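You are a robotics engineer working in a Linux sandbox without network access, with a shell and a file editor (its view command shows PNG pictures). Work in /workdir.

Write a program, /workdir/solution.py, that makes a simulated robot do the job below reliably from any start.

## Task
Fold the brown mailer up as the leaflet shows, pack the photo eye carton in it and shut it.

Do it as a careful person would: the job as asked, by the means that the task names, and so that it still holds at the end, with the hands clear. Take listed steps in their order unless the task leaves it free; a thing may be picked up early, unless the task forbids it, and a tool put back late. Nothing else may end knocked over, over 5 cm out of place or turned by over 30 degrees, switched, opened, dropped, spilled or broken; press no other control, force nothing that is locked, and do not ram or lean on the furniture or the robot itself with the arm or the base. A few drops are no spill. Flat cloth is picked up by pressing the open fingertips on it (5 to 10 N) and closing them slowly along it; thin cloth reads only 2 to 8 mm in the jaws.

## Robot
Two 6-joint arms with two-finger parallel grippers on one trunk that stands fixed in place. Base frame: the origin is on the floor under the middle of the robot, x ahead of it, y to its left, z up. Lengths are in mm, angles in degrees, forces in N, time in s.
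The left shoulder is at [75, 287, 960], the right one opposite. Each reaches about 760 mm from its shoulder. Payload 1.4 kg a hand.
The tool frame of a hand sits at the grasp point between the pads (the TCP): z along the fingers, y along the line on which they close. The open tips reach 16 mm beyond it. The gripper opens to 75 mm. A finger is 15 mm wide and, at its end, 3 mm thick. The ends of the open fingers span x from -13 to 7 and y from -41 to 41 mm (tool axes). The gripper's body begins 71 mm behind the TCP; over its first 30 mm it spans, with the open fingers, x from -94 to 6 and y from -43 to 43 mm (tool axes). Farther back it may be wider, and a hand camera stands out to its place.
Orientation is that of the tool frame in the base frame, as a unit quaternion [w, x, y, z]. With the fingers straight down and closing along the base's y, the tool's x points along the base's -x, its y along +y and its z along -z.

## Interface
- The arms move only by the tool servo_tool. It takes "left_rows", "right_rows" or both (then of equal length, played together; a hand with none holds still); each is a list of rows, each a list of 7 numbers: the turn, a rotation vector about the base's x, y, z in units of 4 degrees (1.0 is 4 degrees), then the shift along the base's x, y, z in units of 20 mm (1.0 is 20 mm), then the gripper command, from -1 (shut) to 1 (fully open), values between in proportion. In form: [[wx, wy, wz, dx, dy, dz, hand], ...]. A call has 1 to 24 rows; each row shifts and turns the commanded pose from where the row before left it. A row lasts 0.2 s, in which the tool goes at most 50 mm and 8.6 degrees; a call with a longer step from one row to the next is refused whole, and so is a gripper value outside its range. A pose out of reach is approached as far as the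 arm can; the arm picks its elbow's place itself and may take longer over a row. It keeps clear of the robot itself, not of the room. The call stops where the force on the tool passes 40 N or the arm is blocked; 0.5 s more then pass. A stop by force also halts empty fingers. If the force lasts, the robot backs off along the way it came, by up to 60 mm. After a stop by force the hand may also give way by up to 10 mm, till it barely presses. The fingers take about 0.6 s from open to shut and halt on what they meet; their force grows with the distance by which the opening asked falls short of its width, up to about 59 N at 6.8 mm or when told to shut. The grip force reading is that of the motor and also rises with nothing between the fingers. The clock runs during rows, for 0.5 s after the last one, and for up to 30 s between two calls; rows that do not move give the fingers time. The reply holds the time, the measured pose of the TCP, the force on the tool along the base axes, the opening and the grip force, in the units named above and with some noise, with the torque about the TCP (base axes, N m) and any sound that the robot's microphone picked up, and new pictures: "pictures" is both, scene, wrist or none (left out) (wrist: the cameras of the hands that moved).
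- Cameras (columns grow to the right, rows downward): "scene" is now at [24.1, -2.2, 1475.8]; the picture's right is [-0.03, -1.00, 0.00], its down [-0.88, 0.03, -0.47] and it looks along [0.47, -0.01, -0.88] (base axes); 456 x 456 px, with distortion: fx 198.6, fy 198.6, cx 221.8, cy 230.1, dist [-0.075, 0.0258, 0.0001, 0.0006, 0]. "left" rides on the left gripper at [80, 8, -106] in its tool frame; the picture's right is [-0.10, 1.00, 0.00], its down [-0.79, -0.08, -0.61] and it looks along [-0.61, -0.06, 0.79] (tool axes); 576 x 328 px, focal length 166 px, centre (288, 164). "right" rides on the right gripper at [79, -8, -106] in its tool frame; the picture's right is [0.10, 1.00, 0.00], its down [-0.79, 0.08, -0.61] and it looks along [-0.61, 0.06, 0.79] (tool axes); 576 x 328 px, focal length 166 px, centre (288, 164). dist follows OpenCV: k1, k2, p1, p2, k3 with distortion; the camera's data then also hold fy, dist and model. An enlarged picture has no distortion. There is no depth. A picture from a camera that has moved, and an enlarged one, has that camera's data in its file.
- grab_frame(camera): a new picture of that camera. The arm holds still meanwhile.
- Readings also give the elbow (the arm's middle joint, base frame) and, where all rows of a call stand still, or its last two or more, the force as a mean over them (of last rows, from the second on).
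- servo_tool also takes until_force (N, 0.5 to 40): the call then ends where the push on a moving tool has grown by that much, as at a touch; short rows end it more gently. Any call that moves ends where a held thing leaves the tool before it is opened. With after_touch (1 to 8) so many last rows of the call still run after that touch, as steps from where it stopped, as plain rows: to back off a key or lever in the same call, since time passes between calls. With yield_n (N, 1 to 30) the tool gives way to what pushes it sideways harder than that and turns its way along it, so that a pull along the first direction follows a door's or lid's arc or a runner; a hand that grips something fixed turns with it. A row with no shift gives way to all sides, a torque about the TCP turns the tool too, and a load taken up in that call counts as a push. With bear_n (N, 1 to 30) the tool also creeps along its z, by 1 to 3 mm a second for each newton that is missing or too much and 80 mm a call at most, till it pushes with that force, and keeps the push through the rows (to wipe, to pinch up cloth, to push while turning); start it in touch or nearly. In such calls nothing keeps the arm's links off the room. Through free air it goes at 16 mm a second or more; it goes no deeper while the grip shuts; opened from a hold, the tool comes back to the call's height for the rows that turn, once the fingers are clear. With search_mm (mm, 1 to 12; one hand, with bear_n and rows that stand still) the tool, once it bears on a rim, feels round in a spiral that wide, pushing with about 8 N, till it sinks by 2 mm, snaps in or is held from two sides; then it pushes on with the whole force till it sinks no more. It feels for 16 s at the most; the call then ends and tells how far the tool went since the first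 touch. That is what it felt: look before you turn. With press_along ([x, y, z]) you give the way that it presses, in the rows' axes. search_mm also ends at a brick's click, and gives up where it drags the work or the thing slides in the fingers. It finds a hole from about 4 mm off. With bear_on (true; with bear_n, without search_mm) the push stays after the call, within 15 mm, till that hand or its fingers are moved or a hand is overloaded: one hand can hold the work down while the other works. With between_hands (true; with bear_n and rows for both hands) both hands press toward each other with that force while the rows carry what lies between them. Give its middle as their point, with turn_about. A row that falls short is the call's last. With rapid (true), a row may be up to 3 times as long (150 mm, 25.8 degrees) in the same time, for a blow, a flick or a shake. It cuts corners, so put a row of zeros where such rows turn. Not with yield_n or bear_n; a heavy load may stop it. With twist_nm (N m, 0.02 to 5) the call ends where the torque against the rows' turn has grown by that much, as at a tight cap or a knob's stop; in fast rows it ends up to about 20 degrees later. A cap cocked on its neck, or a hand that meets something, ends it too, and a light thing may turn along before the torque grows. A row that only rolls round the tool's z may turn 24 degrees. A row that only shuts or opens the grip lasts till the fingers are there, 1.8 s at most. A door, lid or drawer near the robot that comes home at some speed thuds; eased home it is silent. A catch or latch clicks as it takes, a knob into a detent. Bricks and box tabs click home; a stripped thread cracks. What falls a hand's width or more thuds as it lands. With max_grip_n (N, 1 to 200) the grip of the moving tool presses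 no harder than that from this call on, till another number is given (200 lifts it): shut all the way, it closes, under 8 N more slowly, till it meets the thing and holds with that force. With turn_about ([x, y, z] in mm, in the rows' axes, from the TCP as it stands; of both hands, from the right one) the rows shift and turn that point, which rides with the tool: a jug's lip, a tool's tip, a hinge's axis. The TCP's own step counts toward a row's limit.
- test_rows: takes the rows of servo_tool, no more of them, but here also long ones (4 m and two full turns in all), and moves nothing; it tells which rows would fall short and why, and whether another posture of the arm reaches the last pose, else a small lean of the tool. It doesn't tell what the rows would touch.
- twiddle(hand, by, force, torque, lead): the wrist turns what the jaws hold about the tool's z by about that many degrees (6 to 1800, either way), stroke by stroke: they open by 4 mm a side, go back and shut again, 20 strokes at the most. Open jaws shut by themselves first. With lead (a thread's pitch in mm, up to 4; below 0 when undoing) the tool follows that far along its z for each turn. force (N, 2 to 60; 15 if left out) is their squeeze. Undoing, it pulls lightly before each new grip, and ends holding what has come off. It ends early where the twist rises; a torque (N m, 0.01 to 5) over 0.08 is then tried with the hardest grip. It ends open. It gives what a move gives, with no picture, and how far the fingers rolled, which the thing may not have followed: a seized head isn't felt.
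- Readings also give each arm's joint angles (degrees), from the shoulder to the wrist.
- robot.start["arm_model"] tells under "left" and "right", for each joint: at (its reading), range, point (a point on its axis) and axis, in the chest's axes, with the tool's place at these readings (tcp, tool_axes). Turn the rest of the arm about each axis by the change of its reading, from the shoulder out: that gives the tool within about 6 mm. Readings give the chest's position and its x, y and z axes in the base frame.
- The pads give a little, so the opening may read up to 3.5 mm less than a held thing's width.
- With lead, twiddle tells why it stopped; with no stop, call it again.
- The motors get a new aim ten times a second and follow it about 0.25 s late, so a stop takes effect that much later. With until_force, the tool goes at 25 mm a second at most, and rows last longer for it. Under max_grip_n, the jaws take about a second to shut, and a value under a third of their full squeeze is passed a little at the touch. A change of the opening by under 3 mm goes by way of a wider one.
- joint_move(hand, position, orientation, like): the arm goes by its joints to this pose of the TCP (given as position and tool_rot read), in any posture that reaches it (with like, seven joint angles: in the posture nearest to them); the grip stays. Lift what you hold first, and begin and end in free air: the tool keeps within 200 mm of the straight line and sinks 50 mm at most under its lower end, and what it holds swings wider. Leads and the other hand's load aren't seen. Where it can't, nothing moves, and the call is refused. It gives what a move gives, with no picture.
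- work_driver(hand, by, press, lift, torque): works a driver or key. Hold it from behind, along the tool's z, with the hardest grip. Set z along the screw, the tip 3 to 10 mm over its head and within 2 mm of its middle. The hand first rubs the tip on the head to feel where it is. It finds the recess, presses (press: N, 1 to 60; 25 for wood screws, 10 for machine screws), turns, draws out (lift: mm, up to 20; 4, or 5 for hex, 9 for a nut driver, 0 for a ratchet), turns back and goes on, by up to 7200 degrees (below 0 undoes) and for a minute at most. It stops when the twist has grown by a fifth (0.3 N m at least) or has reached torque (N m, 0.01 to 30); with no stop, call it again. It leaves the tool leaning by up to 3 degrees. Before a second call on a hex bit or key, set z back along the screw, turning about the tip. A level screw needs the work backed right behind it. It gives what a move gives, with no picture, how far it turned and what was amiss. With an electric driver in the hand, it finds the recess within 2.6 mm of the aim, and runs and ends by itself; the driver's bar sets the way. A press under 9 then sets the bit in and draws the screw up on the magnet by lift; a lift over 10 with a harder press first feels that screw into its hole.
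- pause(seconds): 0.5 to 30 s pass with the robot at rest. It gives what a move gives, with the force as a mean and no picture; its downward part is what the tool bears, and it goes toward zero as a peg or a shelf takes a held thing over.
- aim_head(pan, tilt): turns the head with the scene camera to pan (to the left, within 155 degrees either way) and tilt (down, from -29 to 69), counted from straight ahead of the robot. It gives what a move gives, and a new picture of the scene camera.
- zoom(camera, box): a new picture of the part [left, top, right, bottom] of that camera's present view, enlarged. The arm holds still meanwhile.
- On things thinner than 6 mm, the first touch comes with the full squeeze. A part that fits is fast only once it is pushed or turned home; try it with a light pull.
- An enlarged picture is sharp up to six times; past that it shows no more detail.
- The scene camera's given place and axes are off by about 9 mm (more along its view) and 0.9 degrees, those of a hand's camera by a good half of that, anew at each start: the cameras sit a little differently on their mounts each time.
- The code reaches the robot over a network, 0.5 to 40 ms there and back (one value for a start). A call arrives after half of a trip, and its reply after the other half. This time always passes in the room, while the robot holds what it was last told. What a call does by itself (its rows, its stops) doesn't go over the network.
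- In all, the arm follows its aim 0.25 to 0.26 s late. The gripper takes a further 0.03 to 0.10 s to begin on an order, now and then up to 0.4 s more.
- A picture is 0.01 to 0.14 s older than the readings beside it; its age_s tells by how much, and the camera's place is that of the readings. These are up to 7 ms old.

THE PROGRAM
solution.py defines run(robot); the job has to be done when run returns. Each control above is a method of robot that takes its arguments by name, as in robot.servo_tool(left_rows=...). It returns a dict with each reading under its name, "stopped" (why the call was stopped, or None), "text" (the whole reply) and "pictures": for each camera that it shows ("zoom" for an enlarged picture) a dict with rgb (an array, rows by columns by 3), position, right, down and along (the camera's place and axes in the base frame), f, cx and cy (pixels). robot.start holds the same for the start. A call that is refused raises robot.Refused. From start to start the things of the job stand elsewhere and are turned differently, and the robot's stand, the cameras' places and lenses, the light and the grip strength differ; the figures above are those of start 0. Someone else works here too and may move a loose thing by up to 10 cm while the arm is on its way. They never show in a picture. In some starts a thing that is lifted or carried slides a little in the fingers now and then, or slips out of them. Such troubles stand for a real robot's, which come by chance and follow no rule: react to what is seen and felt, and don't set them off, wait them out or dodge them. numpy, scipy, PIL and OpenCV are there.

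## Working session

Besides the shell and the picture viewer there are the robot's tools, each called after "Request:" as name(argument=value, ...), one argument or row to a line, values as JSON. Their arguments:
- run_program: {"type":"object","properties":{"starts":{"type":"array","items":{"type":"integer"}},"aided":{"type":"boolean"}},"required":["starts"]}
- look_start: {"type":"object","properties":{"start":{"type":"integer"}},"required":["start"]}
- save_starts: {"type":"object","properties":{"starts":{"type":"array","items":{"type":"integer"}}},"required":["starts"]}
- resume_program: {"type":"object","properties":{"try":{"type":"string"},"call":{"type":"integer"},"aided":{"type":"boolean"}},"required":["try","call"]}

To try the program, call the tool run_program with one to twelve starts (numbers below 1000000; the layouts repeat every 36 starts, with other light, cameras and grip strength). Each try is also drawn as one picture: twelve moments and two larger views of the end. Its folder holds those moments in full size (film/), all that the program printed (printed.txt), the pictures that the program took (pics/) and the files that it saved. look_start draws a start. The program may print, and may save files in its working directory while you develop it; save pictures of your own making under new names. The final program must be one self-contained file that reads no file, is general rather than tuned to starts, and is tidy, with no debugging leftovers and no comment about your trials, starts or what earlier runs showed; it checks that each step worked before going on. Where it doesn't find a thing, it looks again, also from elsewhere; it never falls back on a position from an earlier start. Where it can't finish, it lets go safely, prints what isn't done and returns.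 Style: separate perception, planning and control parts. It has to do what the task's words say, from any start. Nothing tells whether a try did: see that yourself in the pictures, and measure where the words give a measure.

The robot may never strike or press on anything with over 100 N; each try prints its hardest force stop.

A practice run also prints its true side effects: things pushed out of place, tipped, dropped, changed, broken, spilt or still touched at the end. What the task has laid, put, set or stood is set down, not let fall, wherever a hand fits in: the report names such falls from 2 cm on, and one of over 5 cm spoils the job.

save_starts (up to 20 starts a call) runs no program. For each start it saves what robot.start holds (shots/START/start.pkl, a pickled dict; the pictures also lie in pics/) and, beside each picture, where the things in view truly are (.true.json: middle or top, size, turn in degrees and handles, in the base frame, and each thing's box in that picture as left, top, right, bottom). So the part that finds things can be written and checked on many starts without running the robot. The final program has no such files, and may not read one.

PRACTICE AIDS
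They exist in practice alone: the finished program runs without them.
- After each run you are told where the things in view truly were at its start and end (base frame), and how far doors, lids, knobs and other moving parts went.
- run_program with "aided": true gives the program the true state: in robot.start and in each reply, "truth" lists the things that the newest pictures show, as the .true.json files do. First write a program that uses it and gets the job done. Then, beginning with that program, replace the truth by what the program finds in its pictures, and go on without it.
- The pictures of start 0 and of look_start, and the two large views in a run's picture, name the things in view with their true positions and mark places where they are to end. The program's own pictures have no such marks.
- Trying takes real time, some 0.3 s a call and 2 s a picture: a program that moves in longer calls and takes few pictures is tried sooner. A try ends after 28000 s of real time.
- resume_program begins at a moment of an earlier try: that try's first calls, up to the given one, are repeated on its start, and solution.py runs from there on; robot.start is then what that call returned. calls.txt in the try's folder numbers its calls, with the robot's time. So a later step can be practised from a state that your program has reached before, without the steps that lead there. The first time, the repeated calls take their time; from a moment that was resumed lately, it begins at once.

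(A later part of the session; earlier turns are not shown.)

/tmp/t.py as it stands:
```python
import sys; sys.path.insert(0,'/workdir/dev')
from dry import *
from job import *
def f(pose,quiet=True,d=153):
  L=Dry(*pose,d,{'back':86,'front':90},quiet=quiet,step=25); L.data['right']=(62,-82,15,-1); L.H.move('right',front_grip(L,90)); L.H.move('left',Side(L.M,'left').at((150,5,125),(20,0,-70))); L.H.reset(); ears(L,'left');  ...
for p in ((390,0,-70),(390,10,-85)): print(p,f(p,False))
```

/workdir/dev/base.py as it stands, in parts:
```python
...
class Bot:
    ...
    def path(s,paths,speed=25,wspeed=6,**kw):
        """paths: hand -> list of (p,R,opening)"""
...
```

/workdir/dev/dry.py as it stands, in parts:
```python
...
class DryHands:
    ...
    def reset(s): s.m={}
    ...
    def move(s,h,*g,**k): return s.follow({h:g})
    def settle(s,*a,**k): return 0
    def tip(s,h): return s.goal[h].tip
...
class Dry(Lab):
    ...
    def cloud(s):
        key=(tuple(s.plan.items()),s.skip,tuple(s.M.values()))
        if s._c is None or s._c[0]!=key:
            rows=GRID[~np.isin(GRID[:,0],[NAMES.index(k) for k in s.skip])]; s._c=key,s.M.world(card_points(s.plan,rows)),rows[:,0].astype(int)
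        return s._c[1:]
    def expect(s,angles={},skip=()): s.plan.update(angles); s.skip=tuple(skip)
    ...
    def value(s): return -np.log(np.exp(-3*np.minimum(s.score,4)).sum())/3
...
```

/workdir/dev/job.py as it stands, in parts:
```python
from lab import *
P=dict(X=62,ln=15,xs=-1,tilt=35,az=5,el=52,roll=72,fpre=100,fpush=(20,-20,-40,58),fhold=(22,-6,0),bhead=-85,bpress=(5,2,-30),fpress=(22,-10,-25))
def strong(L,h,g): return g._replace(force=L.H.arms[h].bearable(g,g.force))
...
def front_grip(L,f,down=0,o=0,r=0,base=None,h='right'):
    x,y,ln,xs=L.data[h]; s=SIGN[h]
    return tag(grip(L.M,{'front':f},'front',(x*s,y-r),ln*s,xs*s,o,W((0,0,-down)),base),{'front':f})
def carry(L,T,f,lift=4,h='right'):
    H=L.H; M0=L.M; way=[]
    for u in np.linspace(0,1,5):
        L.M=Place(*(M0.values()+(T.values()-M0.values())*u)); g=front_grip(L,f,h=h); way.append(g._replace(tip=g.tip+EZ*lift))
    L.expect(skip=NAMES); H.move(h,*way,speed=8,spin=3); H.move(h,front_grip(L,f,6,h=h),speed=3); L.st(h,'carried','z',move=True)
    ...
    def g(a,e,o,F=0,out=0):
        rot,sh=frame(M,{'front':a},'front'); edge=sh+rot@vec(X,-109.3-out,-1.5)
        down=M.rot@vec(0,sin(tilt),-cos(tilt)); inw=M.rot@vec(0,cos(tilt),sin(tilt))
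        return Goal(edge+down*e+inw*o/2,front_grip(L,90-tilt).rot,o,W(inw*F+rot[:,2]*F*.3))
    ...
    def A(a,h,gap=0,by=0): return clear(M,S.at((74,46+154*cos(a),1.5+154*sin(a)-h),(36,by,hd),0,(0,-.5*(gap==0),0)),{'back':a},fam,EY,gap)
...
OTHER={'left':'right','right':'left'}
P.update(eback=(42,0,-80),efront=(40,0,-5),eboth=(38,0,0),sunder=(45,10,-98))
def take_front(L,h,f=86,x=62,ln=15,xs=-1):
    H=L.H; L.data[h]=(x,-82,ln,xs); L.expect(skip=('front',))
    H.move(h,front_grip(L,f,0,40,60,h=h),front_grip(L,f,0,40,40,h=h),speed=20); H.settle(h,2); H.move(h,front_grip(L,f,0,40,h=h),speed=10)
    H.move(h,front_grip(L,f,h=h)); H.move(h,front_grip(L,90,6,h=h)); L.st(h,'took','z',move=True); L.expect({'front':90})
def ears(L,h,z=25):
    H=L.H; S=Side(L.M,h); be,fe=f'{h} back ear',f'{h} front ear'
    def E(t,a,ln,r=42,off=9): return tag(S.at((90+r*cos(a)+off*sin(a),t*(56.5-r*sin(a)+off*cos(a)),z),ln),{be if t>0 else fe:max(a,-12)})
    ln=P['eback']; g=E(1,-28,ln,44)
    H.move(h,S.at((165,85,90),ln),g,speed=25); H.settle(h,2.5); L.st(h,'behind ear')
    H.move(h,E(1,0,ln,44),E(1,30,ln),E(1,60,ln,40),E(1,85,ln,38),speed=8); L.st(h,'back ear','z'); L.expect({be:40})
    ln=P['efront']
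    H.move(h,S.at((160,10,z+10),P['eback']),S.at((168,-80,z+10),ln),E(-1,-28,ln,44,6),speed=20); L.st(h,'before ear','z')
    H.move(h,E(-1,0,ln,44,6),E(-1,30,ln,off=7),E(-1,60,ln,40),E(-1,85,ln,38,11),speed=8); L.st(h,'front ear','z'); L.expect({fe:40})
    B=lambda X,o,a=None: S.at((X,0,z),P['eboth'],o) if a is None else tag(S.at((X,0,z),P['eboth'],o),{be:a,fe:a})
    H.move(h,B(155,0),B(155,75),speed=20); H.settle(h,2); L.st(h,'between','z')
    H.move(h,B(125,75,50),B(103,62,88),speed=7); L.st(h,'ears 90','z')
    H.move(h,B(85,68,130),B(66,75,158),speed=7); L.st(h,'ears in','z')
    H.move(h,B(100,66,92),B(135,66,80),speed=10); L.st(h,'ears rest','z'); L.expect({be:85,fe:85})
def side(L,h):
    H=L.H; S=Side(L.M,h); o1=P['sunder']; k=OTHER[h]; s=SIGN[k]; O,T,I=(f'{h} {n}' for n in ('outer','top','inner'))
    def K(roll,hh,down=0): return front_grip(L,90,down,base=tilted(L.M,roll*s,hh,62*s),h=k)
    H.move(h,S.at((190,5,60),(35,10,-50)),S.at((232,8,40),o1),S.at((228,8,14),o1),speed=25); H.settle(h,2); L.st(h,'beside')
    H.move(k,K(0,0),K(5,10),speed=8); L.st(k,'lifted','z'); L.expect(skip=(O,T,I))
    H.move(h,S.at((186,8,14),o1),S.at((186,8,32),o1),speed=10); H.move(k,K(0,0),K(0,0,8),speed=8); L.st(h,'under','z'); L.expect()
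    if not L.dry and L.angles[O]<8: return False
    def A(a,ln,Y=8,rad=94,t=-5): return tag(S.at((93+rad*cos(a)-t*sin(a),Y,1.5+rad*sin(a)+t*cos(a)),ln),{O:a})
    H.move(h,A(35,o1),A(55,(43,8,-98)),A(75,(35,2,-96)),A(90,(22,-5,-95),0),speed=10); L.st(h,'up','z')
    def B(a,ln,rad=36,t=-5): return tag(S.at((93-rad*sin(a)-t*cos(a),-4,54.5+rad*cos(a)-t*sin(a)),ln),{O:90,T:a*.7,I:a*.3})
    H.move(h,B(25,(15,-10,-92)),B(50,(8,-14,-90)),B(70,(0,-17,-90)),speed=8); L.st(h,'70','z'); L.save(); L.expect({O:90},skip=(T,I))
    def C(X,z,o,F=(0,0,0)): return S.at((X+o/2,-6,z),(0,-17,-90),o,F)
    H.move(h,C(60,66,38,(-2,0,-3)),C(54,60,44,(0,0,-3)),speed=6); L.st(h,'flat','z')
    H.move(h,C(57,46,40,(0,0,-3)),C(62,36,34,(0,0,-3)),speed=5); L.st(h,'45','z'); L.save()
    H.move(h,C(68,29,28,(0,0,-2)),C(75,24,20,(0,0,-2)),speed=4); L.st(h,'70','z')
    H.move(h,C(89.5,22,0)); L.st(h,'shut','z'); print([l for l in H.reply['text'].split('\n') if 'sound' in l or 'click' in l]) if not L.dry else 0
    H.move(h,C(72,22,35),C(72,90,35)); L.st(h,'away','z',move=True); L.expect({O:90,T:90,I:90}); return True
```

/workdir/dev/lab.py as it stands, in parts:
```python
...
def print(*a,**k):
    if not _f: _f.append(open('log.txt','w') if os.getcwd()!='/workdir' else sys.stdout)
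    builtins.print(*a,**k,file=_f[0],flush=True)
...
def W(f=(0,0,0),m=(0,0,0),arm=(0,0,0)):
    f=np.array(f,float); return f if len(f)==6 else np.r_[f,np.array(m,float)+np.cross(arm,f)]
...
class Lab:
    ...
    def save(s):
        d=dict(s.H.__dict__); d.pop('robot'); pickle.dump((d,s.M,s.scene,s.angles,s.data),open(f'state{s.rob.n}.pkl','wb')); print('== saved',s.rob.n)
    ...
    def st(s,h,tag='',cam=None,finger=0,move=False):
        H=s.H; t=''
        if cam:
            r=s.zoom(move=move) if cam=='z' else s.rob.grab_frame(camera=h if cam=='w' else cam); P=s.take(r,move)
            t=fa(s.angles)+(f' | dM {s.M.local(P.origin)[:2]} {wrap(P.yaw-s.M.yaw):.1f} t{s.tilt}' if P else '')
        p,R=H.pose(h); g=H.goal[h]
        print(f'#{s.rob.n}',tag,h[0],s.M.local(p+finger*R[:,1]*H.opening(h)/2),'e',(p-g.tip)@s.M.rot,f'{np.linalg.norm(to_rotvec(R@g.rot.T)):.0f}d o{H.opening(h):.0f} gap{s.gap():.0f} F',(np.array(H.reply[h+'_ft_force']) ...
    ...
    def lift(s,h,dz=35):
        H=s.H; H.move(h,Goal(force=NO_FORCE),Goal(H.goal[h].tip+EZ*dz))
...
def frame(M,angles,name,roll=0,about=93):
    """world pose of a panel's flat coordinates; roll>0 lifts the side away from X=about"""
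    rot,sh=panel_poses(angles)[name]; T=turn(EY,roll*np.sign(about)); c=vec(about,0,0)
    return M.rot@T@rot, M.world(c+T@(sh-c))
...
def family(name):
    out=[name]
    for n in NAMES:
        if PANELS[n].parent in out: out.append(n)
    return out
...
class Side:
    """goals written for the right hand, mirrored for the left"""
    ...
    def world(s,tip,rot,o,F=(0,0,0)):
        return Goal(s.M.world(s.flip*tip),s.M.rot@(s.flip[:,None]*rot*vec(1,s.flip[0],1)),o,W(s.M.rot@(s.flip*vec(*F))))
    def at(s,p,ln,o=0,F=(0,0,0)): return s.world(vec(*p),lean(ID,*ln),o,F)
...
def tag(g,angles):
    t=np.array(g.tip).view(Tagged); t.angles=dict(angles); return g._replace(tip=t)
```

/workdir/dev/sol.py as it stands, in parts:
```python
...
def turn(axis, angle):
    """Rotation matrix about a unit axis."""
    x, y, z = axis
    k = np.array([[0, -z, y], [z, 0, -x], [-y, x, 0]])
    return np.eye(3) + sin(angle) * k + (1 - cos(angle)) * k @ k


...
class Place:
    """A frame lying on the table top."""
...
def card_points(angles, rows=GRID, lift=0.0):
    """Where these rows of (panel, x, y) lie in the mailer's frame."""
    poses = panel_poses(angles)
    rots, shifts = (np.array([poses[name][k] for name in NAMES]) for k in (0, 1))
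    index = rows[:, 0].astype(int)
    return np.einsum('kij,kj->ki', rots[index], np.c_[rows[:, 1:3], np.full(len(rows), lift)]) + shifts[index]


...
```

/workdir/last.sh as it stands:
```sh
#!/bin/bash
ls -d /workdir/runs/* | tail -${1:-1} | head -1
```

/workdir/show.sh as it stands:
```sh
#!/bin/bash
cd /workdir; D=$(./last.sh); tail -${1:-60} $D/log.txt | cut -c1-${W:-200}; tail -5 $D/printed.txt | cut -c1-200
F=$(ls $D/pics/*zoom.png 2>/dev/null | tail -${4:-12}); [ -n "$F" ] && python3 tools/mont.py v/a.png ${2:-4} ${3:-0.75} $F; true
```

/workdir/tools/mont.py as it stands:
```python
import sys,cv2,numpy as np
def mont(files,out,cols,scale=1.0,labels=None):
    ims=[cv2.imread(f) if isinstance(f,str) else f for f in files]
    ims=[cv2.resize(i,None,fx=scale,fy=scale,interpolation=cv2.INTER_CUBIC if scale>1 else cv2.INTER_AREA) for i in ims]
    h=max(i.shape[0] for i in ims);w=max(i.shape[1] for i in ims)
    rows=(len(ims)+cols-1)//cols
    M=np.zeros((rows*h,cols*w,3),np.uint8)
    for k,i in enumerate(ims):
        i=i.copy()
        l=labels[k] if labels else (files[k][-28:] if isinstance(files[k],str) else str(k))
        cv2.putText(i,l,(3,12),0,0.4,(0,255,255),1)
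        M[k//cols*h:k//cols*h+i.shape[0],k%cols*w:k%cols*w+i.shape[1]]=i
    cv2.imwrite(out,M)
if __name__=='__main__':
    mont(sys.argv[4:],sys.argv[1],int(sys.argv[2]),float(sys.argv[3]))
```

```bash
cd /workdir; rm -f v/a.png; W=170 ./show.sh 30 6 0.5 18
```

```text
#167 took r [ 62.7 -56.5  24.2] e [ 3.5  2.3 -2.8] 1d o2 gap170 F [ 1. -5.  6.] B=78 LF=-15 RF=-3 LB=-12 RB=-12 F=89 | dM [0. 0.] 0.0 t0
#170 carried r [ 64.1 -55.8  24.6] e [ 2.4 -2.5 -2.4] 0d o2 gap194 F [-1. -2.  8.] B=78 LF=-15 RF=-3 LB=-12 RB=-12 F=90 | dM [0. 0.] 0.0 t0
== saved 170
#175 behind ear l [-127.9   94.4   26.6] e [-3.3  9.3  1.6] 2d o0 gap194 F [-5.  4.  8.] 
#177 back ear l [-104.5   18.3   23.8] e [-2.2 -1.2 -1.2] 1d o0 gap137 F [-3. -2.  3.] B=64 LF=-15 RF=-3 LB=-9 RB=-8 F=91 | dM [4.7 1.9] -1.9 t0
   #178 ! None left hand out of reach, approached as far as the arm can: row 8 (row 8: the arm would meet the robot's body; short by 4.0 mm and 3.0 degrees)
#179 before ear l [-163.7  -23.4   34.2] e [0. 0. 0.] 0d o0 gap154 F [ 0.  2. -3.] B=64 LF=-15 RF=-3 LB=-9 RB=-8 F=91 | dM [4.2 1.7] -1.7 t0
#181 front ear l [-105.1  -16.9   25.2] e [-0.8  2.7  0.2] 2d o0 gap74 F [-3. -1.  2.] B=64 LF=-15 RF=-3 LB=-9 RB=-8 F=91 | dM [4.2 1.7] -1.7 t0
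#184 between l [-155.2    2.    25.2] e [-0.2  2.   0.2] 1d o75 gap122 F [ 0.  0. -4.] B=64 LF=-15 RF=-3 LB=-9 RB=-8 F=91 | dM [4.2 1.7] -1.7 t0
#186 ears 90 l [-104.7    1.6   25.3] e [-1.7  1.6  0.3] 2d o62 gap72 F [-3. -1.  2.] B=64 LF=-15 RF=-3 LB=-9 RB=-8 F=91 | dM [4.2 1.7] -1.7 t0
#188 ears in l [-67.7   2.8  26.3] e [-1.7  2.8  1.3] 2d o75 gap38 F [-3. -1.  0.] B=64 LF=-15 RF=-3 LB=-9 RB=-8 F=91 | dM [4.2 1.7] -1.7 t0
#190 ears rest l [-136.2    6.1   27.9] e [-1.2  6.1  2.9] 2d o66 gap104 F [ 3.  1. -3.] B=64 LF=-15 RF=-3 LB=-9 RB=-8 F=91 | dM [4.2 1.7] -1.7 t0
== saved 190
#194 beside l [-228.3    8.2   14.3] e [-0.3  0.2  0.3] 1d o0 gap261 F [ 1. -0.  0.] 
#196 lifted r [ 66.4 -57.8  26.2] e [  2.1  -2.2 -10.7] 2d o2 gap272 F [-2. -4.  6.] Ro=3 B=67 LF=-15 RF=-3 LB=-9 RB=-8 F=92 | dM [ 2.1 -2.6] 0.9 t3
#199 under l [-192.9    9.    30.4] e [-6.9  1.  -1.6] 3d o0 gap224 F [-1.  0. -3.] B=68 LF=-15 RF=-3 LB=-9 RB=-8 F=90 | dM [ 1.6 -2.9] 0.7 t0
== saved 199
```

View /workdir/v/a.png

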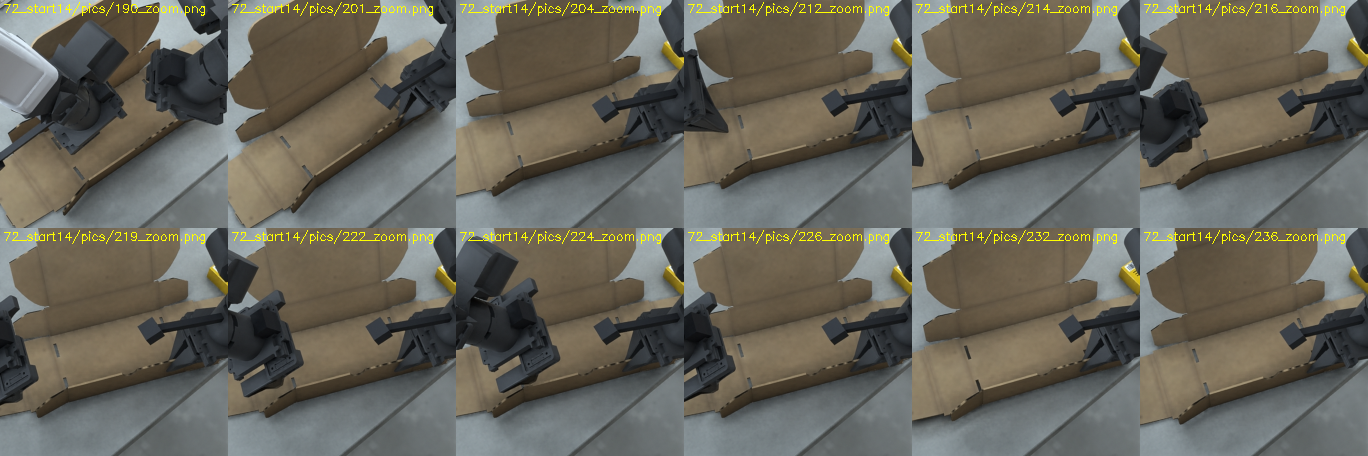

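```bash
cd /workdir
python3 - <<'E'
s=open('dev/job.py').read()
s=s.replace("""    ln=P['eback']; g=E(1,-28,ln,44)
    H.move(h,S.at((165,85,90),ln),g,speed=25); H.settle(h,2.5); L.st(h,'behind ear')""","""    ln=P['eback']
    H.move(h,S.at((175,50,70),ln),S.at((170,105,40),ln),S.at((133,105,z),ln),speed=25); H.settle(h,2.5); L.st(h,'behind ear')""")
s=s.replace("H.move(h,S.at((160,10,z+10),P['eback']),S.at((168,-80,z+10),ln),E(-1,-28,ln,44,6),speed=20)","H.move(h,S.at((150,0,z+15),P['eback']),S.at((150,-45,62),ln),S.at((140,-84,50),ln),S.at((130,-84,z),ln),speed=20)")
s=s.replace("efront=(40,0,-5)","efront=(27,8,10)")
s=s.replace("L.st(h,'ears rest','z'); L.expect({be:85,fe:85})","L.st(h,'ears rest','z'); L.expect({be:85,fe:85}); poke(L,h)")
s=s.replace("def side(L,h):","""def poke(L,h):
    H=L.H; S=Side(L.M,h); ln=P['eback']; L.expect(skip=family('back'))
    H.move(h,S.at((170,20,70),ln),S.at((165,150,105),ln),S.at((108,150,112),ln),speed=25); H.move(h,S.at((108,50,112),ln),speed=12); L.st(h,'poke','z')
    H.move(h,S.at((108,85,112),ln),speed=6); H.move(h,S.at((165,85,105),ln),speed=20); L.expect(); L.st(h,'poked','z')
def side(L,h):""")
s=s.replace("H.move(h,S.at((190,5,60),(35,10,-50)),S.at((232,8,40),o1)","H.move(h,S.at((232,8,50),o1)")
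s=s.replace("H.move(k,K(0,0),K(5,10),speed=8);","H.move(k,K(0,0),K(6,12),speed=8); H.settle(k,2.5,3);")
s=s.replace("H.move(h,front_grip(L,f,h=h)); H.move(h,front_grip(L,90,6,h=h)); L.st(h,'took','z',move=True);","""H.move(h,front_grip(L,f,h=h)); H.move(h,front_grip(L,90,6,h=h)); L.st(h,'took','z',move=True); regrip(L,h);""")
s+='''def regrip(L,h):
    if L.dry: return
    rot,sh=frame(L.M,{'front':L.angles['front']},'front'); p=(L.H.tip(h)-sh)@rot; L.data[h]=(p[0]*SIGN[h],p[1],*L.data[h][2:])
'''
open('dev/job.py','w').write(s)
E
sed -i 's/for p in ((390,0,-70),(390,10,-85))/for p in ((379,-4,-66),(395,5,-68))/' /tmp/t.py; python3 /tmp/t.py | cut -c1-170
cat > solution.py <<'E'
import sys; sys.path.insert(0,'/workdir/dev')
from job import *
def run(robot):
    L=Lab(robot,'072',170); H=L.H; regrip(L,'right')
    ears(L,'left'); L.save()
    if L.angles['left back ear']>60: side(L,'left'); L.save()
E
```

```text
back ear   *lcard-3Lw
before ear lst33 *lcard6Lw
front ear  lfin5LF
ears in    lfin4Lw
ears rest  
beside     lst26
under      lst36
up         lfin3Li
70         *lcard-2flap
flat       *lcard8lid
45         *lcard6Lw
70         *lcard5lid
shut       *lcard5lid lfin4LF
away       *lcard5lid
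(379, -4, -66) -0.5659194710952363
behind ear lleaf43
back ear   *lcard-3Lw
before ear *lcard6Lw
front ear  lcard14flap lfin5LF
ears in    lfin4Lw
ears rest  
poke       lleaf50
beside     lleaf45
up         lfin3Li
70         *lcard-2flap
flat       *lcard8lid
45         *lcard6Lw
70         *lcard5lid
shut       *lcard5lid lfin4LF
away       *lcard5lid
(395, 5, -68) -0.5646933793275838
```

Request:
resume_program(
  try="runs/072_start14",
  call=170,
  aided=true,
)

```text
start 14: the program ran to its end; ended at 299 s after 48 calls; force stops 0; side effects: mailer front is still touched; mailer right front ear is still touched; picture: runs/073_start14/film.png
truly, at the start (base frame, mm): brown mailer middle [382.0, 86.0, 731.0], turned -81.0 degrees; photo eye carton middle [549.0, -175.0, 743.0], turned 117.0 degrees; brown mailer inside top [386.0, 86.0, 733.0], turned -81.0 degrees; brown mailer left front ear middle [283.0, 185.0, 731.0], turned to -0.0 degrees (shut 90.0, open 0.0); brown mailer front wall middle [301.0, 72.0, 731.0], turned to 0.0 degrees (shut 90.0, open 0.0); brown mailer left outer wall middle [363.0, 204.0, 731.0], turned to -0.0 degrees (shut 90.0, open 0.0); brown mailer left wall top middle [358.0, 233.0, 731.0], turned to 0.0 degrees (shut 90.0, open 0.0); brown mailer left inner wall middle [353.0, 262.0, 731.0], turned to 0.0 degrees (shut 90.0, open 0.0); brown mailer left back ear middle [444.0, 212.0, 731.0], turned to 0.0 degrees (shut 90.0, open 0.0); brown mailer back wall middle [465.0, 99.0, 731.0], turned to -0.0 degrees (shut 90.0, open 0.0); brown mailer right front ear middle [321.0, -41.0, 731.0], turned to -0.0 degrees (shut 90.0, open 0.0); brown mailer right outer wall middle [402.0, -33.0, 731.0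], turned to -0.0 degrees (shut 90.0, open 0.0); brown mailer left lid wing middle [529.0, 212.0, 731.0], turned to 0.0 degrees (shut 90.0, open 0.0); brown mailer right wall top middle [407.0, -62.0, 731.0], turned to 0.0 degrees (shut 90.0, open 0.0); brown mailer right back ear middle [482.0, -14.0, 731.0], turned to 0.0 degrees (shut 90.0, open 0.0); brown mailer lid middle [545.0, 112.0, 731.0], turned to -0.0 degrees (shut 90.0, open 0.0)
truly, at the end (base frame, mm): brown mailer middle [384.0, -6.0, 732.0], turned -68.0 degrees; photo eye carton middle [557.0, -194.0, 743.0], turned 132.0 degrees; brown mailer inside top [388.0, -4.0, 733.0], turned -68.0 degrees; brown mailer right front ear middle [374.0, -134.0, 757.0], turned to -2.6 degrees (shut 90.0, open 0.0); brown mailer front wall middle [332.0, -27.0, 758.0], turned to 90.2 degrees (shut 90.0, open 0.0); brown mailer left front ear middle [318.0, 71.0, 757.0], turned to 75.4 degrees (shut 90.0, open 0.0); brown mailer left lid wing middle [408.0, 112.0, 841.0], turned to 1.4 degrees (shut 90.0, open 0.0); brown mailer right outer wall middle [429.0, -117.0, 732.0], turned to 0.9 degrees (shut 90.0, open 0.0); brown mailer left back ear middle [381.0, 102.0, 760.0], turned to 61.8 degrees (shut 90.0, open 0.0); brown mailer right wall top middle [441.0, -145.0, 732.0], turned to 1.1 degrees (shut 90.0, open 0.0); brown mailer left outer wall middle [339.0, 105.0, 732.0], turned to -0.4 degrees (shut 90.0, open 0.0); brown mailer left wall top middle [328.0, 133.0, 734.0], turned to 32.0 degrees (shut 90.0, open 0.0); brown mailer left inner wall middle [319.0, 156.0, 749.0], turned to -0.8 degrees (shut 90.0, open 0.0); brown mailer lid middle [446.0, 19.0, 839.0], turned to 0.8 degrees (shut 90.0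, open 0.0); brown mailer right back ear middle [487.0, -88.0, 756.0], turned to -12.2 degrees (shut 90.0, open 0.0); brown mailer right inner wall middle [452.0, -172.0, 734.0], turned to 1.2 degrees (shut 90.0, open 0.0)
truly, parts that move: brown mailer left front ear turns from 90 (shut) to 0 (open) degrees: -0 at the start, -14.8 to 149.2 on the way, 75.4 at the end; brown mailer front wall turns from 90 (shut) to 0 (open) degrees: 0 at the start, 0 to 91.6 on the way, 90.2 at the end; brown mailer left outer wall turns from 90 (shut) to 0 (open) degrees: -0 at the start, -0.4 to 11.5 on the way, -0.4 at the end; brown mailer left wall top turns from 90 (shut) to 0 (open) degrees: 0 at the start, 0 to 32.1 on the way, 32 at the end; brown mailer left inner wall turns from 90 (shut) to 0 (open) degrees: 0 at the start, -0.8 to 7.9 on the way, -0.8 at the end; brown mailer left back ear turns from 90 (shut) to 0 (open) degrees: 0 at the start, -12.3 to 123.9 on the way, 61.8 at the end; brown mailer back wall turns from 90 (shut) to 0 (open) degrees: -0 at the start, -0 to 92.8 on the way, 84.2 at the end; brown mailer right front ear turns from 90 (shut) to 0 (open) degrees: -0 at the start, -14.8 to -0 on the way, -2.6 at the end
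```

```bash
cd /workdir; rm -f v/a.png; W=170 ./show.sh 30 6 0.5 18
```

```text
#172 behind ear l [-132.4  104.8   24.6] e [ 0.6 -0.2 -0.4] 0d o0 gap207 F [-1. -4.  2.] 
#174 back ear l [-106.2   18.4   22.8] e [-3.9 -1.  -2.2] 1d o0 gap138 F [-4. -2.  4.] B=86 LF=-15 RF=-3 LB=72 RB=-12 F=90 | dM [-0.2 -0.6] 0.0 t0
#176 before ear l [-134.9  -86.3   23.1] e [-4.9 -2.3 -1.9] 1d o0 gap72 F [-2.  0.  2.] B=85 LF=-15 RF=-3 LB=34 RB=-12 F=90 | dM [-0.2 -0.6] 0.0 t0
#178 front ear l [-110.3  -27.2   22.7] e [-6.  -7.6 -2.3] 2d o0 gap57 F [-5. -1.  2.] B=85 LF=76 RF=-3 LB=34 RB=-12 F=91 | dM [0.7 1.2] -1.0 t0
#183 between l [-155.4    0.2   25.7] e [-0.4  0.2  0.7] 0d o75 gap120 F [-1.  1.  1.] B=85 LF=36 RF=-3 LB=34 RB=-12 F=90 | dM [0.7 1. ] -1.0 t0
#185 ears 90 l [-111.2   -4.3   19.7] e [-8.2 -4.3 -5.3] 2d o62 gap74 F [-6. -3.  2.] B=86 LF=55 RF=-3 LB=66 RB=-12 F=90 | dM [0.7 1.2] -1.0 t0
#187 ears in l [-84.6  -1.1  16.8] e [-18.6  -1.1  -8.2] 4d o75 gap48 F [-6. -0.  2.] B=83 LF=149 RF=-3 LB=124 RB=-12 F=90 | dM [0.8 0.9] -0.9 t0
#189 ears rest l [-136.9   -0.8   22.9] e [-1.9 -0.8 -2.1] 1d o66 gap101 F [ 3.  1. -3.] B=78 LF=75 RF=-3 LB=62 RB=-12 F=90 | dM [0.7 0.6] -0.7 t0
#192 poke l [-109.5   53.6  111. ] e [-1.5  3.6 -1. ] 1d o0 gap144 F [ 2.  5. -0.] B=93 Lw=3 LF=75 RF=-3 LB=62 RB=-12 F=92 lid=3 | dM [0.7 0.6] -0.6 t1
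#195 poked l [-164.    86.8  103.9] e [ 1.   1.8 -1.1] 1d o0 gap208 F [ 1.  4. -2.] B=86 LF=75 RF=-3 LB=62 RB=-12 F=90 lid=3 | dM [0.5 0.7] -0.7 t0
== saved 195
#197 beside l [-227.4    7.6   13.1] e [ 0.6 -0.4 -0.9] 0d o0 gap260 F [2. 0. 2.] 
#201 lifted r [ 68.  -56.1  37.4] e [ 1.3 -0.6  1.1] 1d o2 gap281 F [-1. -5.  0.] Ro=3 Rt=2 B=84 LF=75 RF=-3 LB=62 RB=-12 F=89 lid=3 | dM [ 3.5 -0.9] 0.2 t7
#204 under l [-189.4    4.6   31.4] e [-3.4 -3.4 -0.6] 1d o0 gap226 F [-1.  1. -2.] Lo=12 Lt=9 Li=8 Ro=2 B=84 LF=76 RF=-3 LB=62 RB=-12 F=90 lid=3 | dM [-0.7 -1.7] 0.2 t2
#206 up l [-93.1   0.3  97.4] e [4.9 0.3 1.9] 2d o0 gap90 F [-3. -3.  0.] Lt=32 Ro=2 B=84 LF=75 RF=-3 LB=62 RB=-12 F=90 | dM [-0.4 -1. ] 0.0 t2
#208 70 l [-83.1   9.6  76. ] e [-22.3  13.6   4.5] 5d o0 gap36 F [-11.   1.   5.] Lt=32 Ro=2 B=86 LF=75 RF=-2 LB=62 RB=-12 F=91 | dM [9.  6.4] -4.2 t1
== saved 208
#210 flat l [-74.9  -6.4  53.3] e [ 1.1 -0.4 -6.7] 1d o44 gap32 F [-2. -1.  1.] Lt=32 B=84 LF=75 RF=-3 LB=62 RB=-12 F=90 | dM [6.8 1.7] -1.5 t1
#212 45 l [-86.6 -12.   27.1] e [-7.6 -6.  -8.9] 2d o34 gap29 F [ 1. -1.  1.] Lt=32 B=84 LF=75 RF=-3 LB=62 RB=-12 F=90 | dM [6.6 1.3] -1.3 t1
== saved 212
#214 70 l [-89.7  -7.9  20.6] e [-4.7 -1.9 -3.4] 1d o21 gap31 F [ 1. -1.  3.] Lt=32 B=84 LF=75 RF=-3 LB=62 RB=-12 F=90 | dM [6.8 1.2] -1.2 t1
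#216 shut l [-85.3  -7.4  19.7] e [ 4.2 -1.4 -2.3] 1d o2 gap31 F [6. 1. 0.] Lt=32 B=84 LF=89 RF=-2 LB=62 RB=-12 F=90 | dM [5.9 1.6] -1.2 t0
[]
#218 away l [-92.7  -7.6  88.2] e [ 2.3  1.1 -1.8] 1d o35 gap38 F [ 0. -1. -2.] Lt=32 B=84 LF=75 RF=-3 LB=62 RB=-12 F=90 | dM [0. 0.] 0.0 t0
== saved 218
```

```bash
cd /workdir
python3 - <<'E'
s=open('dev/job.py').read()
old=s[s.index("    def K(roll,hh,down=0)"):s.index("    def A(a,ln,Y=8")]
new='''    def K(r,down=0):
        R=turn(EY,-r*s); c=vec(-93*s,0,1.5); base=(L.M.rot@R,L.M.world(c-R@c)); g=front_grip(L,90,base=base,h=k)
        return g._replace(force=W((0,0,-down)) if down else W((0,0,-1),-s*110*L.M.rot[:,1],L.M.world(c)-g.tip))
    top=P['roll']; H.move(h,S.at((255,30,110),(30,10,-90)),speed=25); L.expect(skip=NAMES)
    H.move(k,*[K(top*u) for u in (.1,.25,.5,.75,1)],speed=10); L.st(k,'rolled','z')
    H.move(k,*[K(top*u) for u in (.75,.5,.25)],K(0,2),K(0,8),speed=12); L.st(k,'down','z',move=True); regrip(L,k); S=Side(L.M,h); L.expect({O:32})
    if not L.dry and L.angles[O]<20: return False
    H.move(h,S.at((228,8,45),o1),S.at((212,8,22),o1),speed=20); H.settle(h,2.5); H.move(h,S.at((182,8,30),o1),speed=10); L.st(h,'under','z')
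'''
s=s.replace(old,new).replace("roll=72,","roll=55,")
s=s.replace("H.move(h,A(35,o1),A(55,","H.move(h,A(38,o1,rad=90),A(55,")
s=s.replace("speed=10); L.st(h,'up','z')","speed=10); L.st(h,'up','z')\n    if not L.dry and L.angles[O]<70: return False")
s=s.replace("B=lambda X,o,a=None: S.at((X,0,z),P['eboth'],o) if a is None else tag(S.at((X,0,z),P['eboth'],o),{be:a,fe:a})","B=lambda X,o,a=None,F=0: S.at((X,0,z),P['eboth'],o) if a is None else tag(S.at((X,0,z),P['eboth'],o,(-F,0,F*.2)),{be:a,fe:a})")
s=s.replace("B(125,75,50),B(103,62,88)","B(125,75,50,1.5),B(103,62,88,4.5)").replace("B(85,68,130),B(66,75,158)","B(85,68,130,5),B(66,75,158,4)")
open('dev/job.py','w').write(s)
E
sed -i 's/for p in ((379,-4,-66),(395,5,-68))/for p in ((379,-4,-66),)/' /tmp/t.py; python3 /tmp/t.py | cut -c1-170 | tail -11
cat > solution.py <<'E'
import sys; sys.path.insert(0,'/workdir/dev')
from job import *
def run(robot):
    L=Lab(robot,'073',195); H=L.H
    side(L,'left'); L.save()
E
```

```text
back ear   *lcard-3Lw
before ear lst33 *lcard6Lw
front ear  lfin5LF
ears in    lfin4Lw
ears rest  Traceback (most recent call last):
  File "/tmp/t.py", line 6, in <module>
    for p in ((379,-4,-66),): print(p,f(p,False))
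                                      ~^^^^^^^^^
  File "/tmp/t.py", line 5, in f
    L=Dry(*pose,d,{'back':86,'front':90},quiet=quiet,step=25); L.data['right']=(62,-82,15,-1); L.H.move('right',front_grip(L,90)); L.H.move('left',Side(L.M,'left').at((150,5,125),(20,0,-70))); L.H.reset(); ears(L,'left'); side(L,'left'); return L.value()
                                                                                                                                                                                                                              ~~~~^^^^^^^^^^
  File "/workdir/dev/job.py", line 115, in side
    H.move(k,*[K(top*u) for u in (.1,.25,.5,.75,1)],speed=10); L.st(k,'rolled','z')
    ~~~~~~^^^^^^^^^^^^^^^^^^^^^^^^^^^^^^^^^^^^^^^^^^^^^^^^^^^
  File "/workdir/dev/dry.py", line 42, in move
    def move(s,h,*g,**k): return s.follow({h:g})
                                 ~~~~~~~~^^^^^^^
  File "/workdir/dev/dry.py", line 38, in follow
    s.note(h[0]+'card',dd.min(),AB.get(NAMES[names[dd.argmin()]],'fl')); s.note(h[0]+'fin',fg.min()+8,AB.get(NAMES[names[fg.argmin()]],'fl'))
                       ~~~~~~^^
    return umr_minimum(a, axis, None, out, keepdims, initial, where)
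ValueError: zero-size array to reduction operation minimum which has no identity
```

Request:
resume_program(
  try="runs/073_start14",
  call=195,
  aided=true,
)

```text
start 14: the program ran to its end; ended at 288 s after 5 calls; force stops 0; side effects: mailer front is still touched; mailer right front ear is still touched; picture: runs/074_start14/film.png
truly, at the start (base frame, mm): brown mailer middle [382.0, 86.0, 731.0], turned -81.0 degrees; photo eye carton middle [549.0, -175.0, 743.0], turned 117.0 degrees; brown mailer inside top [386.0, 86.0, 733.0], turned -81.0 degrees; brown mailer left front ear middle [283.0, 185.0, 731.0], turned to -0.0 degrees (shut 90.0, open 0.0); brown mailer front wall middle [301.0, 72.0, 731.0], turned to 0.0 degrees (shut 90.0, open 0.0); brown mailer left outer wall middle [363.0, 204.0, 731.0], turned to -0.0 degrees (shut 90.0, open 0.0); brown mailer left wall top middle [358.0, 233.0, 731.0], turned to 0.0 degrees (shut 90.0, open 0.0); brown mailer left inner wall middle [353.0, 262.0, 731.0], turned to 0.0 degrees (shut 90.0, open 0.0); brown mailer left back ear middle [444.0, 212.0, 731.0], turned to 0.0 degrees (shut 90.0, open 0.0); brown mailer back wall middle [465.0, 99.0, 731.0], turned to -0.0 degrees (shut 90.0, open 0.0); brown mailer right front ear middle [321.0, -41.0, 731.0], turned to -0.0 degrees (shut 90.0, open 0.0); brown mailer right outer wall middle [402.0, -33.0, 731.0], turned to -0.0 degrees (shut 90.0, open 0.0); brown mailer left lid wing middle [529.0, 212.0, 731.0], turned to 0.0 degrees (shut 90.0, open 0.0); brown mailer right wall top middle [407.0, -62.0, 731.0], turned to 0.0 degrees (shut 90.0, open 0.0); brown mailer right back ear middle [482.0, -14.0, 731.0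], turned to 0.0 degrees (shut 90.0, open 0.0); brown mailer lid middle [545.0, 112.0, 731.0], turned to -0.0 degrees (shut 90.0, open 0.0)
truly, at the end (base frame, mm): brown mailer middle [369.0, -7.0, 732.0], turned -66.0 degrees; photo eye carton middle [553.0, -193.0, 743.0], turned 132.0 degrees; brown mailer inside top [373.0, -5.0, 733.0], turned -66.0 degrees; brown mailer right front ear middle [363.0, -135.0, 757.0], turned to -3.2 degrees (shut 90.0, open 0.0); brown mailer front wall middle [318.0, -29.0, 758.0], turned to 92.1 degrees (shut 90.0, open 0.0); brown mailer right outer wall middle [417.0, -117.0, 732.0], turned to 0.3 degrees (shut 90.0, open 0.0); brown mailer right wall top middle [429.0, -144.0, 732.0], turned to 0.2 degrees (shut 90.0, open 0.0); brown mailer right inner wall middle [441.0, -171.0, 732.0], turned to -0.0 degrees (shut 90.0, open 0.0); brown mailer right back ear middle [477.0, -84.0, 754.0], turned to -12.2 degrees (shut 90.0, open 0.0); brown mailer back wall middle [427.0, 18.0, 758.0], turned to 75.3 degrees (shut 90.0, open 0.0); brown mailer left inner wall middle [300.0, 151.0, 766.0], turned to 1.3 degrees (shut 90.0, open 0.0); brown mailer right lid wing middle [486.0, -67.0, 837.0], turned to 1.2 degrees (shut 90.0, open 0.0); brown mailer left front ear middle [304.0, 64.0, 756.0], turned to 87.0 degrees (shut 90.0, open 0.0); brown mailer left wall top middle [311.0, 127.0, 753.0], turned to 1.3 degrees (shut 90.0, open 0.0); brown mailer lid middle [446.0, 26.0, 836.0], turned to 0.4 degrees (shut 90.0, open 0.0); brown mailer left lid wing middle [405.0, 119.0, 838.0], turned to 1.5 degrees (shut 90.0, open 0.0)
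truly, parts that move: brown mailer left front ear turns from 90 (shut) to 0 (open) degrees: -0 at the start, -14.7 to 149.2 on the way, 87 at the end; brown mailer front wall turns from 90 (shut) to 0 (open) degrees: 0 at the start, 0 to 92.1 on the way, 92.1 at the end; brown mailer left outer wall turns from 90 (shut) to 0 (open) degrees: -0 at the start, -0.2 to 0.6 on the way, -0.2 at the end; brown mailer left wall top turns from 90 (shut) to 0 (open) degrees: 0 at the start, 0 to 1.4 on the way, 1.3 at the end; brown mailer left inner wall turns from 90 (shut) to 0 (open) degrees: 0 at the start, 0 to 1.4 on the way, 1.3 at the end; brown mailer left back ear turns from 90 (shut) to 0 (open) degrees: 0 at the start, -12.2 to 123.9 on the way, 61.8 at the end; brown mailer back wall turns from 90 (shut) to 0 (open) degrees: -0 at the start, -0 to 92.8 on the way, 75.3 at the end; brown mailer right front ear turns from 90 (shut) to 0 (open) degrees: -0 at the start, -3.2 to -0 on the way, -3.2 at the end
```

```bash
cd /workdir; rm -f v/a.png; W=170 ./show.sh 30 5 0.55 10
```

```text
   IK! 1 [ 16.4 -56.5 115.5] [ 47.2  33.4  88.1  69.2 111.2 118.2] -0.2
   IK! 1 [-30.8 -34.6 139.8] [ 56.9  47.6  61.3  88.5 122.9 119.5] -1.5
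#198 rolled r [-30.8 -34.6 139.8] e [-9.  21.9 -3.7] 12d o2 gap113 F [ 8. -5.  2.] B=76 LF=75 RF=-2 LB=62 RB=-12 F=89 | dM [-69.6  15.9] 10.9 t51
#200 down r [ 64.5 -54.5  24.7] e [  1.5 -10.4   0.1] 2d o2 gap270 F [-1. -2.  9.] B=75 LF=87 RF=-3 LB=62 RB=-12 F=92 | dM [0. 0.] 0.0 t0
== saved 200
```

View /workdir/v/a.png

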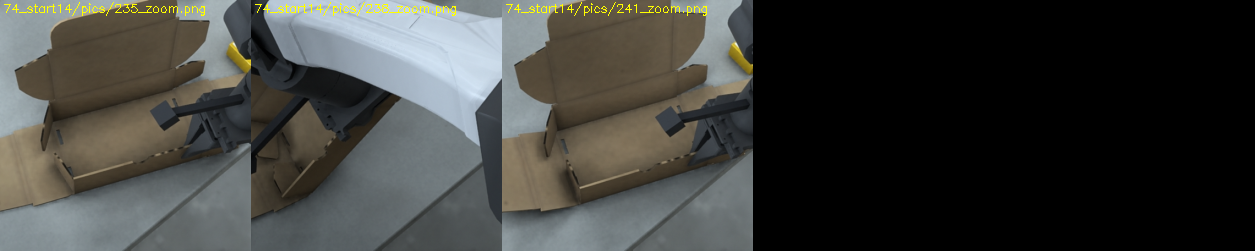

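```bash
cd /workdir; python3 - <<'E'
s=open('dev/dry.py').read()
s=s.replace("s._c=key,s.M.world(card_points(s.plan,rows)),rows[:,0].astype(int)","s._c=key,s.M.world(card_points(s.plan,rows if len(rows) else GRID[:1]))-EZ*500*(len(rows)==0),(rows if len(rows) else GRID[:1])[:,0].astype(int)")
open('dev/dry.py','w').write(s)
s=open('dev/job.py').read()
s=s.replace("; poke(L,h)","")
s=s.replace("L.st(k,'down','z',move=True); regrip(L,k); S=Side(L.M,h); L.expect({O:32})\n    if not L.dry and L.angles[O]<20: return False","L.st(k,'down','z',move=True); regrip(L,k); S=Side(L.M,h); L.expect({O:25})\n    if first: poke(L,h)")
s=s.replace("def side(L,h):","def side(L,h,first=True):")
s=s.replace("H.move(h,S.at((170,20,70),ln),S.at((165,150,105),ln),","H.move(h,S.at((190,60,110),ln),S.at((170,150,110),ln),")
s=s.replace("H.move(h,S.at((228,8,45),o1),S.at((212,8,22),o1),speed=20); H.settle(h,2.5); H.move(h,S.at((182,8,30),o1),speed=10)","H.move(h,S.at((228,8,80),o1),S.at((218,8,15),o1),speed=20); H.settle(h,2.5); H.move(h,S.at((186,8,20),o1),S.at((180,8,40),o1),speed=10)")
s=s.replace("def take_front(L,h,f=86,x=62,ln=15,xs=-1)","def take_front(L,h,f=86,x=62,ln=28,xs=1)")
open('dev/job.py','w').write(s)
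E
cat > /tmp/t.py <<'E'
import sys; sys.path.insert(0,'/workdir/dev')
from dry import *
from job import *
def f(pose,ln,quiet=True,d=153):
  L=Dry(376,38,-48,d,{'back':86,'front':86},quiet=quiet,step=25); L.H.move('left',Side(L.M,'left').at((175,5,110),(30,0,-70))); L.H.move('right',Side(L.M,'right').at((58,-73,80),(20,-20,-40))); L.H.reset(); take_front(L,'right',ln=ln); carry(L,Place(*pose),90); L.M=Place(*pose); L.expect(); ears(L,'left'); side(L,'left'); return L.value()
for p,ln in (((392,0,-66),28),((392,0,-66),38)): print(p,f(p,ln,False))
E
python3 /tmp/t.py | cut -c1-170 | grep -v "ear\|^70\|^45\|^flat\|^shut\|^away"
```

```text
took       rlim17j6
carried    rlim17j6
rolled     *rlim-1j4
down       *rlim10j4
under      lfin4Li
up         *lfin2Li
(392, 0, -66) -0.7164397669103469
took       *rlim10j6
carried    *rlim11j6
rolled     *rlim9j4
down       rlim18j4
under      lfin4Li
up         *lfin2Li
(392, 0, -66) -0.6739812711996677
```

```bash
cd /workdir; sed -i 's/x=62,ln=28,xs=1/x=62,ln=36,xs=1/; s/roll=55,/roll=52,/' dev/job.py
cat > solution.py <<'E'
import sys; sys.path.insert(0,'/workdir/dev')
from job import *
def run(robot):
    L=Lab(robot,'071',157); H=L.H; S=Side(L.M,'left')
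    L.lift('left',10); H.move('left',S.at((62,0,75),P['fhold']),S.at((150,0,90),(25,-3,-10)),speed=25)
    take_front(L,'right'); carry(L,Place(395,5,-67),90); L.save(); ears(L,'left'); L.save()
    if L.angles['left back ear']>60: side(L,'left'); L.save()
E
```

```text
(no output)
```

Request:
resume_program(
  try="runs/071_start14",
  call=157,
  aided=true,
)

```text
start 14: the program ran to its end; ended at 301 s after 62 calls; force stops 0; side effects: mailer front is still touched; picture: runs/075_start14/film.png
truly, at the start (base frame, mm): brown mailer middle [382.0, 86.0, 731.0], turned -81.0 degrees; photo eye carton middle [549.0, -175.0, 743.0], turned 117.0 degrees; brown mailer inside top [386.0, 86.0, 733.0], turned -81.0 degrees; brown mailer left front ear middle [283.0, 185.0, 731.0], turned to -0.0 degrees (shut 90.0, open 0.0); brown mailer front wall middle [301.0, 72.0, 731.0], turned to 0.0 degrees (shut 90.0, open 0.0); brown mailer left outer wall middle [363.0, 204.0, 731.0], turned to -0.0 degrees (shut 90.0, open 0.0); brown mailer left wall top middle [358.0, 233.0, 731.0], turned to 0.0 degrees (shut 90.0, open 0.0); brown mailer left inner wall middle [353.0, 262.0, 731.0], turned to 0.0 degrees (shut 90.0, open 0.0); brown mailer left back ear middle [444.0, 212.0, 731.0], turned to 0.0 degrees (shut 90.0, open 0.0); brown mailer back wall middle [465.0, 99.0, 731.0], turned to -0.0 degrees (shut 90.0, open 0.0); brown mailer right front ear middle [321.0, -41.0, 731.0], turned to -0.0 degrees (shut 90.0, open 0.0); brown mailer right outer wall middle [402.0, -33.0, 731.0], turned to -0.0 degrees (shut 90.0, open 0.0); brown mailer left lid wing middle [529.0, 212.0, 731.0], turned to 0.0 degrees (shut 90.0, open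 0.0); brown mailer right wall top middle [407.0, -62.0, 731.0], turned to 0.0 degrees (shut 90.0, open 0.0); brown mailer right back ear middle [482.0, -14.0, 731.0], turned to 0.0 degrees (shut 90.0, open 0.0); brown mailer lid middle [545.0, 112.0, 731.0], turned to -0.0 degrees (shut 90.0, open 0.0)
truly, at the end (base frame, mm): brown mailer middle [393.0, 1.0, 731.0], turned -67.0 degrees; photo eye carton middle [555.0, -199.0, 743.0], turned 130.0 degrees; brown mailer inside top [396.0, 3.0, 733.0], turned -67.0 degrees; brown mailer right front ear middle [380.0, -128.0, 757.0], turned to -14.7 degrees (shut 90.0, open 0.0); brown mailer left inner wall middle [352.0, 96.0, 791.0], turned to 55.6 degrees (shut 90.0, open 0.0); brown mailer front wall middle [341.0, -21.0, 758.0], turned to 90.1 degrees (shut 90.0, open 0.0); brown mailer left wall top middle [343.0, 117.0, 776.0], turned to 46.0 degrees (shut 90.0, open 0.0); brown mailer left lid wing middle [415.0, 121.0, 840.0], turned to 0.1 degrees (shut 90.0, open 0.0); brown mailer right outer wall middle [440.0, -109.0, 732.0], turned to 0.1 degrees (shut 90.0, open 0.0); brown mailer left front ear middle [327.0, 73.0, 757.0], turned to 86.7 degrees (shut 90.0, open 0.0); brown mailer left back ear middle [388.0, 101.0, 759.0], turned to 81.7 degrees (shut 90.0, open 0.0); brown mailer left outer wall middle [349.0, 102.0, 752.0], turned to 50.7 degrees (shut 90.0, open 0.0); brown mailer right wall top middle [452.0, -137.0, 732.0], turned to 0.7 degrees (shut 90.0, open 0.0); brown mailer lid middle [455.0, 28.0, 839.0], turned to 0.4 degrees (shut 90.0, open 0.0); brown mailer right inner wall middle [463.0, -164.0, 732.0], turned to 0.8 degrees (shut 90.0, open 0.0); brown mailer right back ear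 middle [497.0, -78.0, 756.0], turned to -12.2 degrees (shut 90.0, open 0.0)
truly, parts that move: brown mailer left front ear turns from 90 (shut) to 0 (open) degrees: -0 at the start, -14.8 to 160 on the way, 86.7 at the end; brown mailer front wall turns from 90 (shut) to 0 (open) degrees: 0 at the start, 0 to 91 on the way, 90.1 at the end; brown mailer left outer wall turns from 90 (shut) to 0 (open) degrees: -0 at the start, -0 to 90.5 on the way, 50.7 at the end; brown mailer left wall top turns from 90 (shut) to 0 (open) degrees: 0 at the start, 0 to 89.4 on the way, 46 at the end; brown mailer left inner wall turns from 90 (shut) to 0 (open) degrees: 0 at the start, 0 to 111.7 on the way, 55.6 at the end; brown mailer left back ear turns from 90 (shut) to 0 (open) degrees: 0 at the start, -12.3 to 152.2 on the way, 81.7 at the end; brown mailer back wall turns from 90 (shut) to 0 (open) degrees: -0 at the start, -0 to 89.8 on the way, 84.3 at the end; brown mailer right front ear turns from 90 (shut) to 0 (open) degrees: -0 at the start, -14.8 to -0 on the way, -14.7 at the end
```

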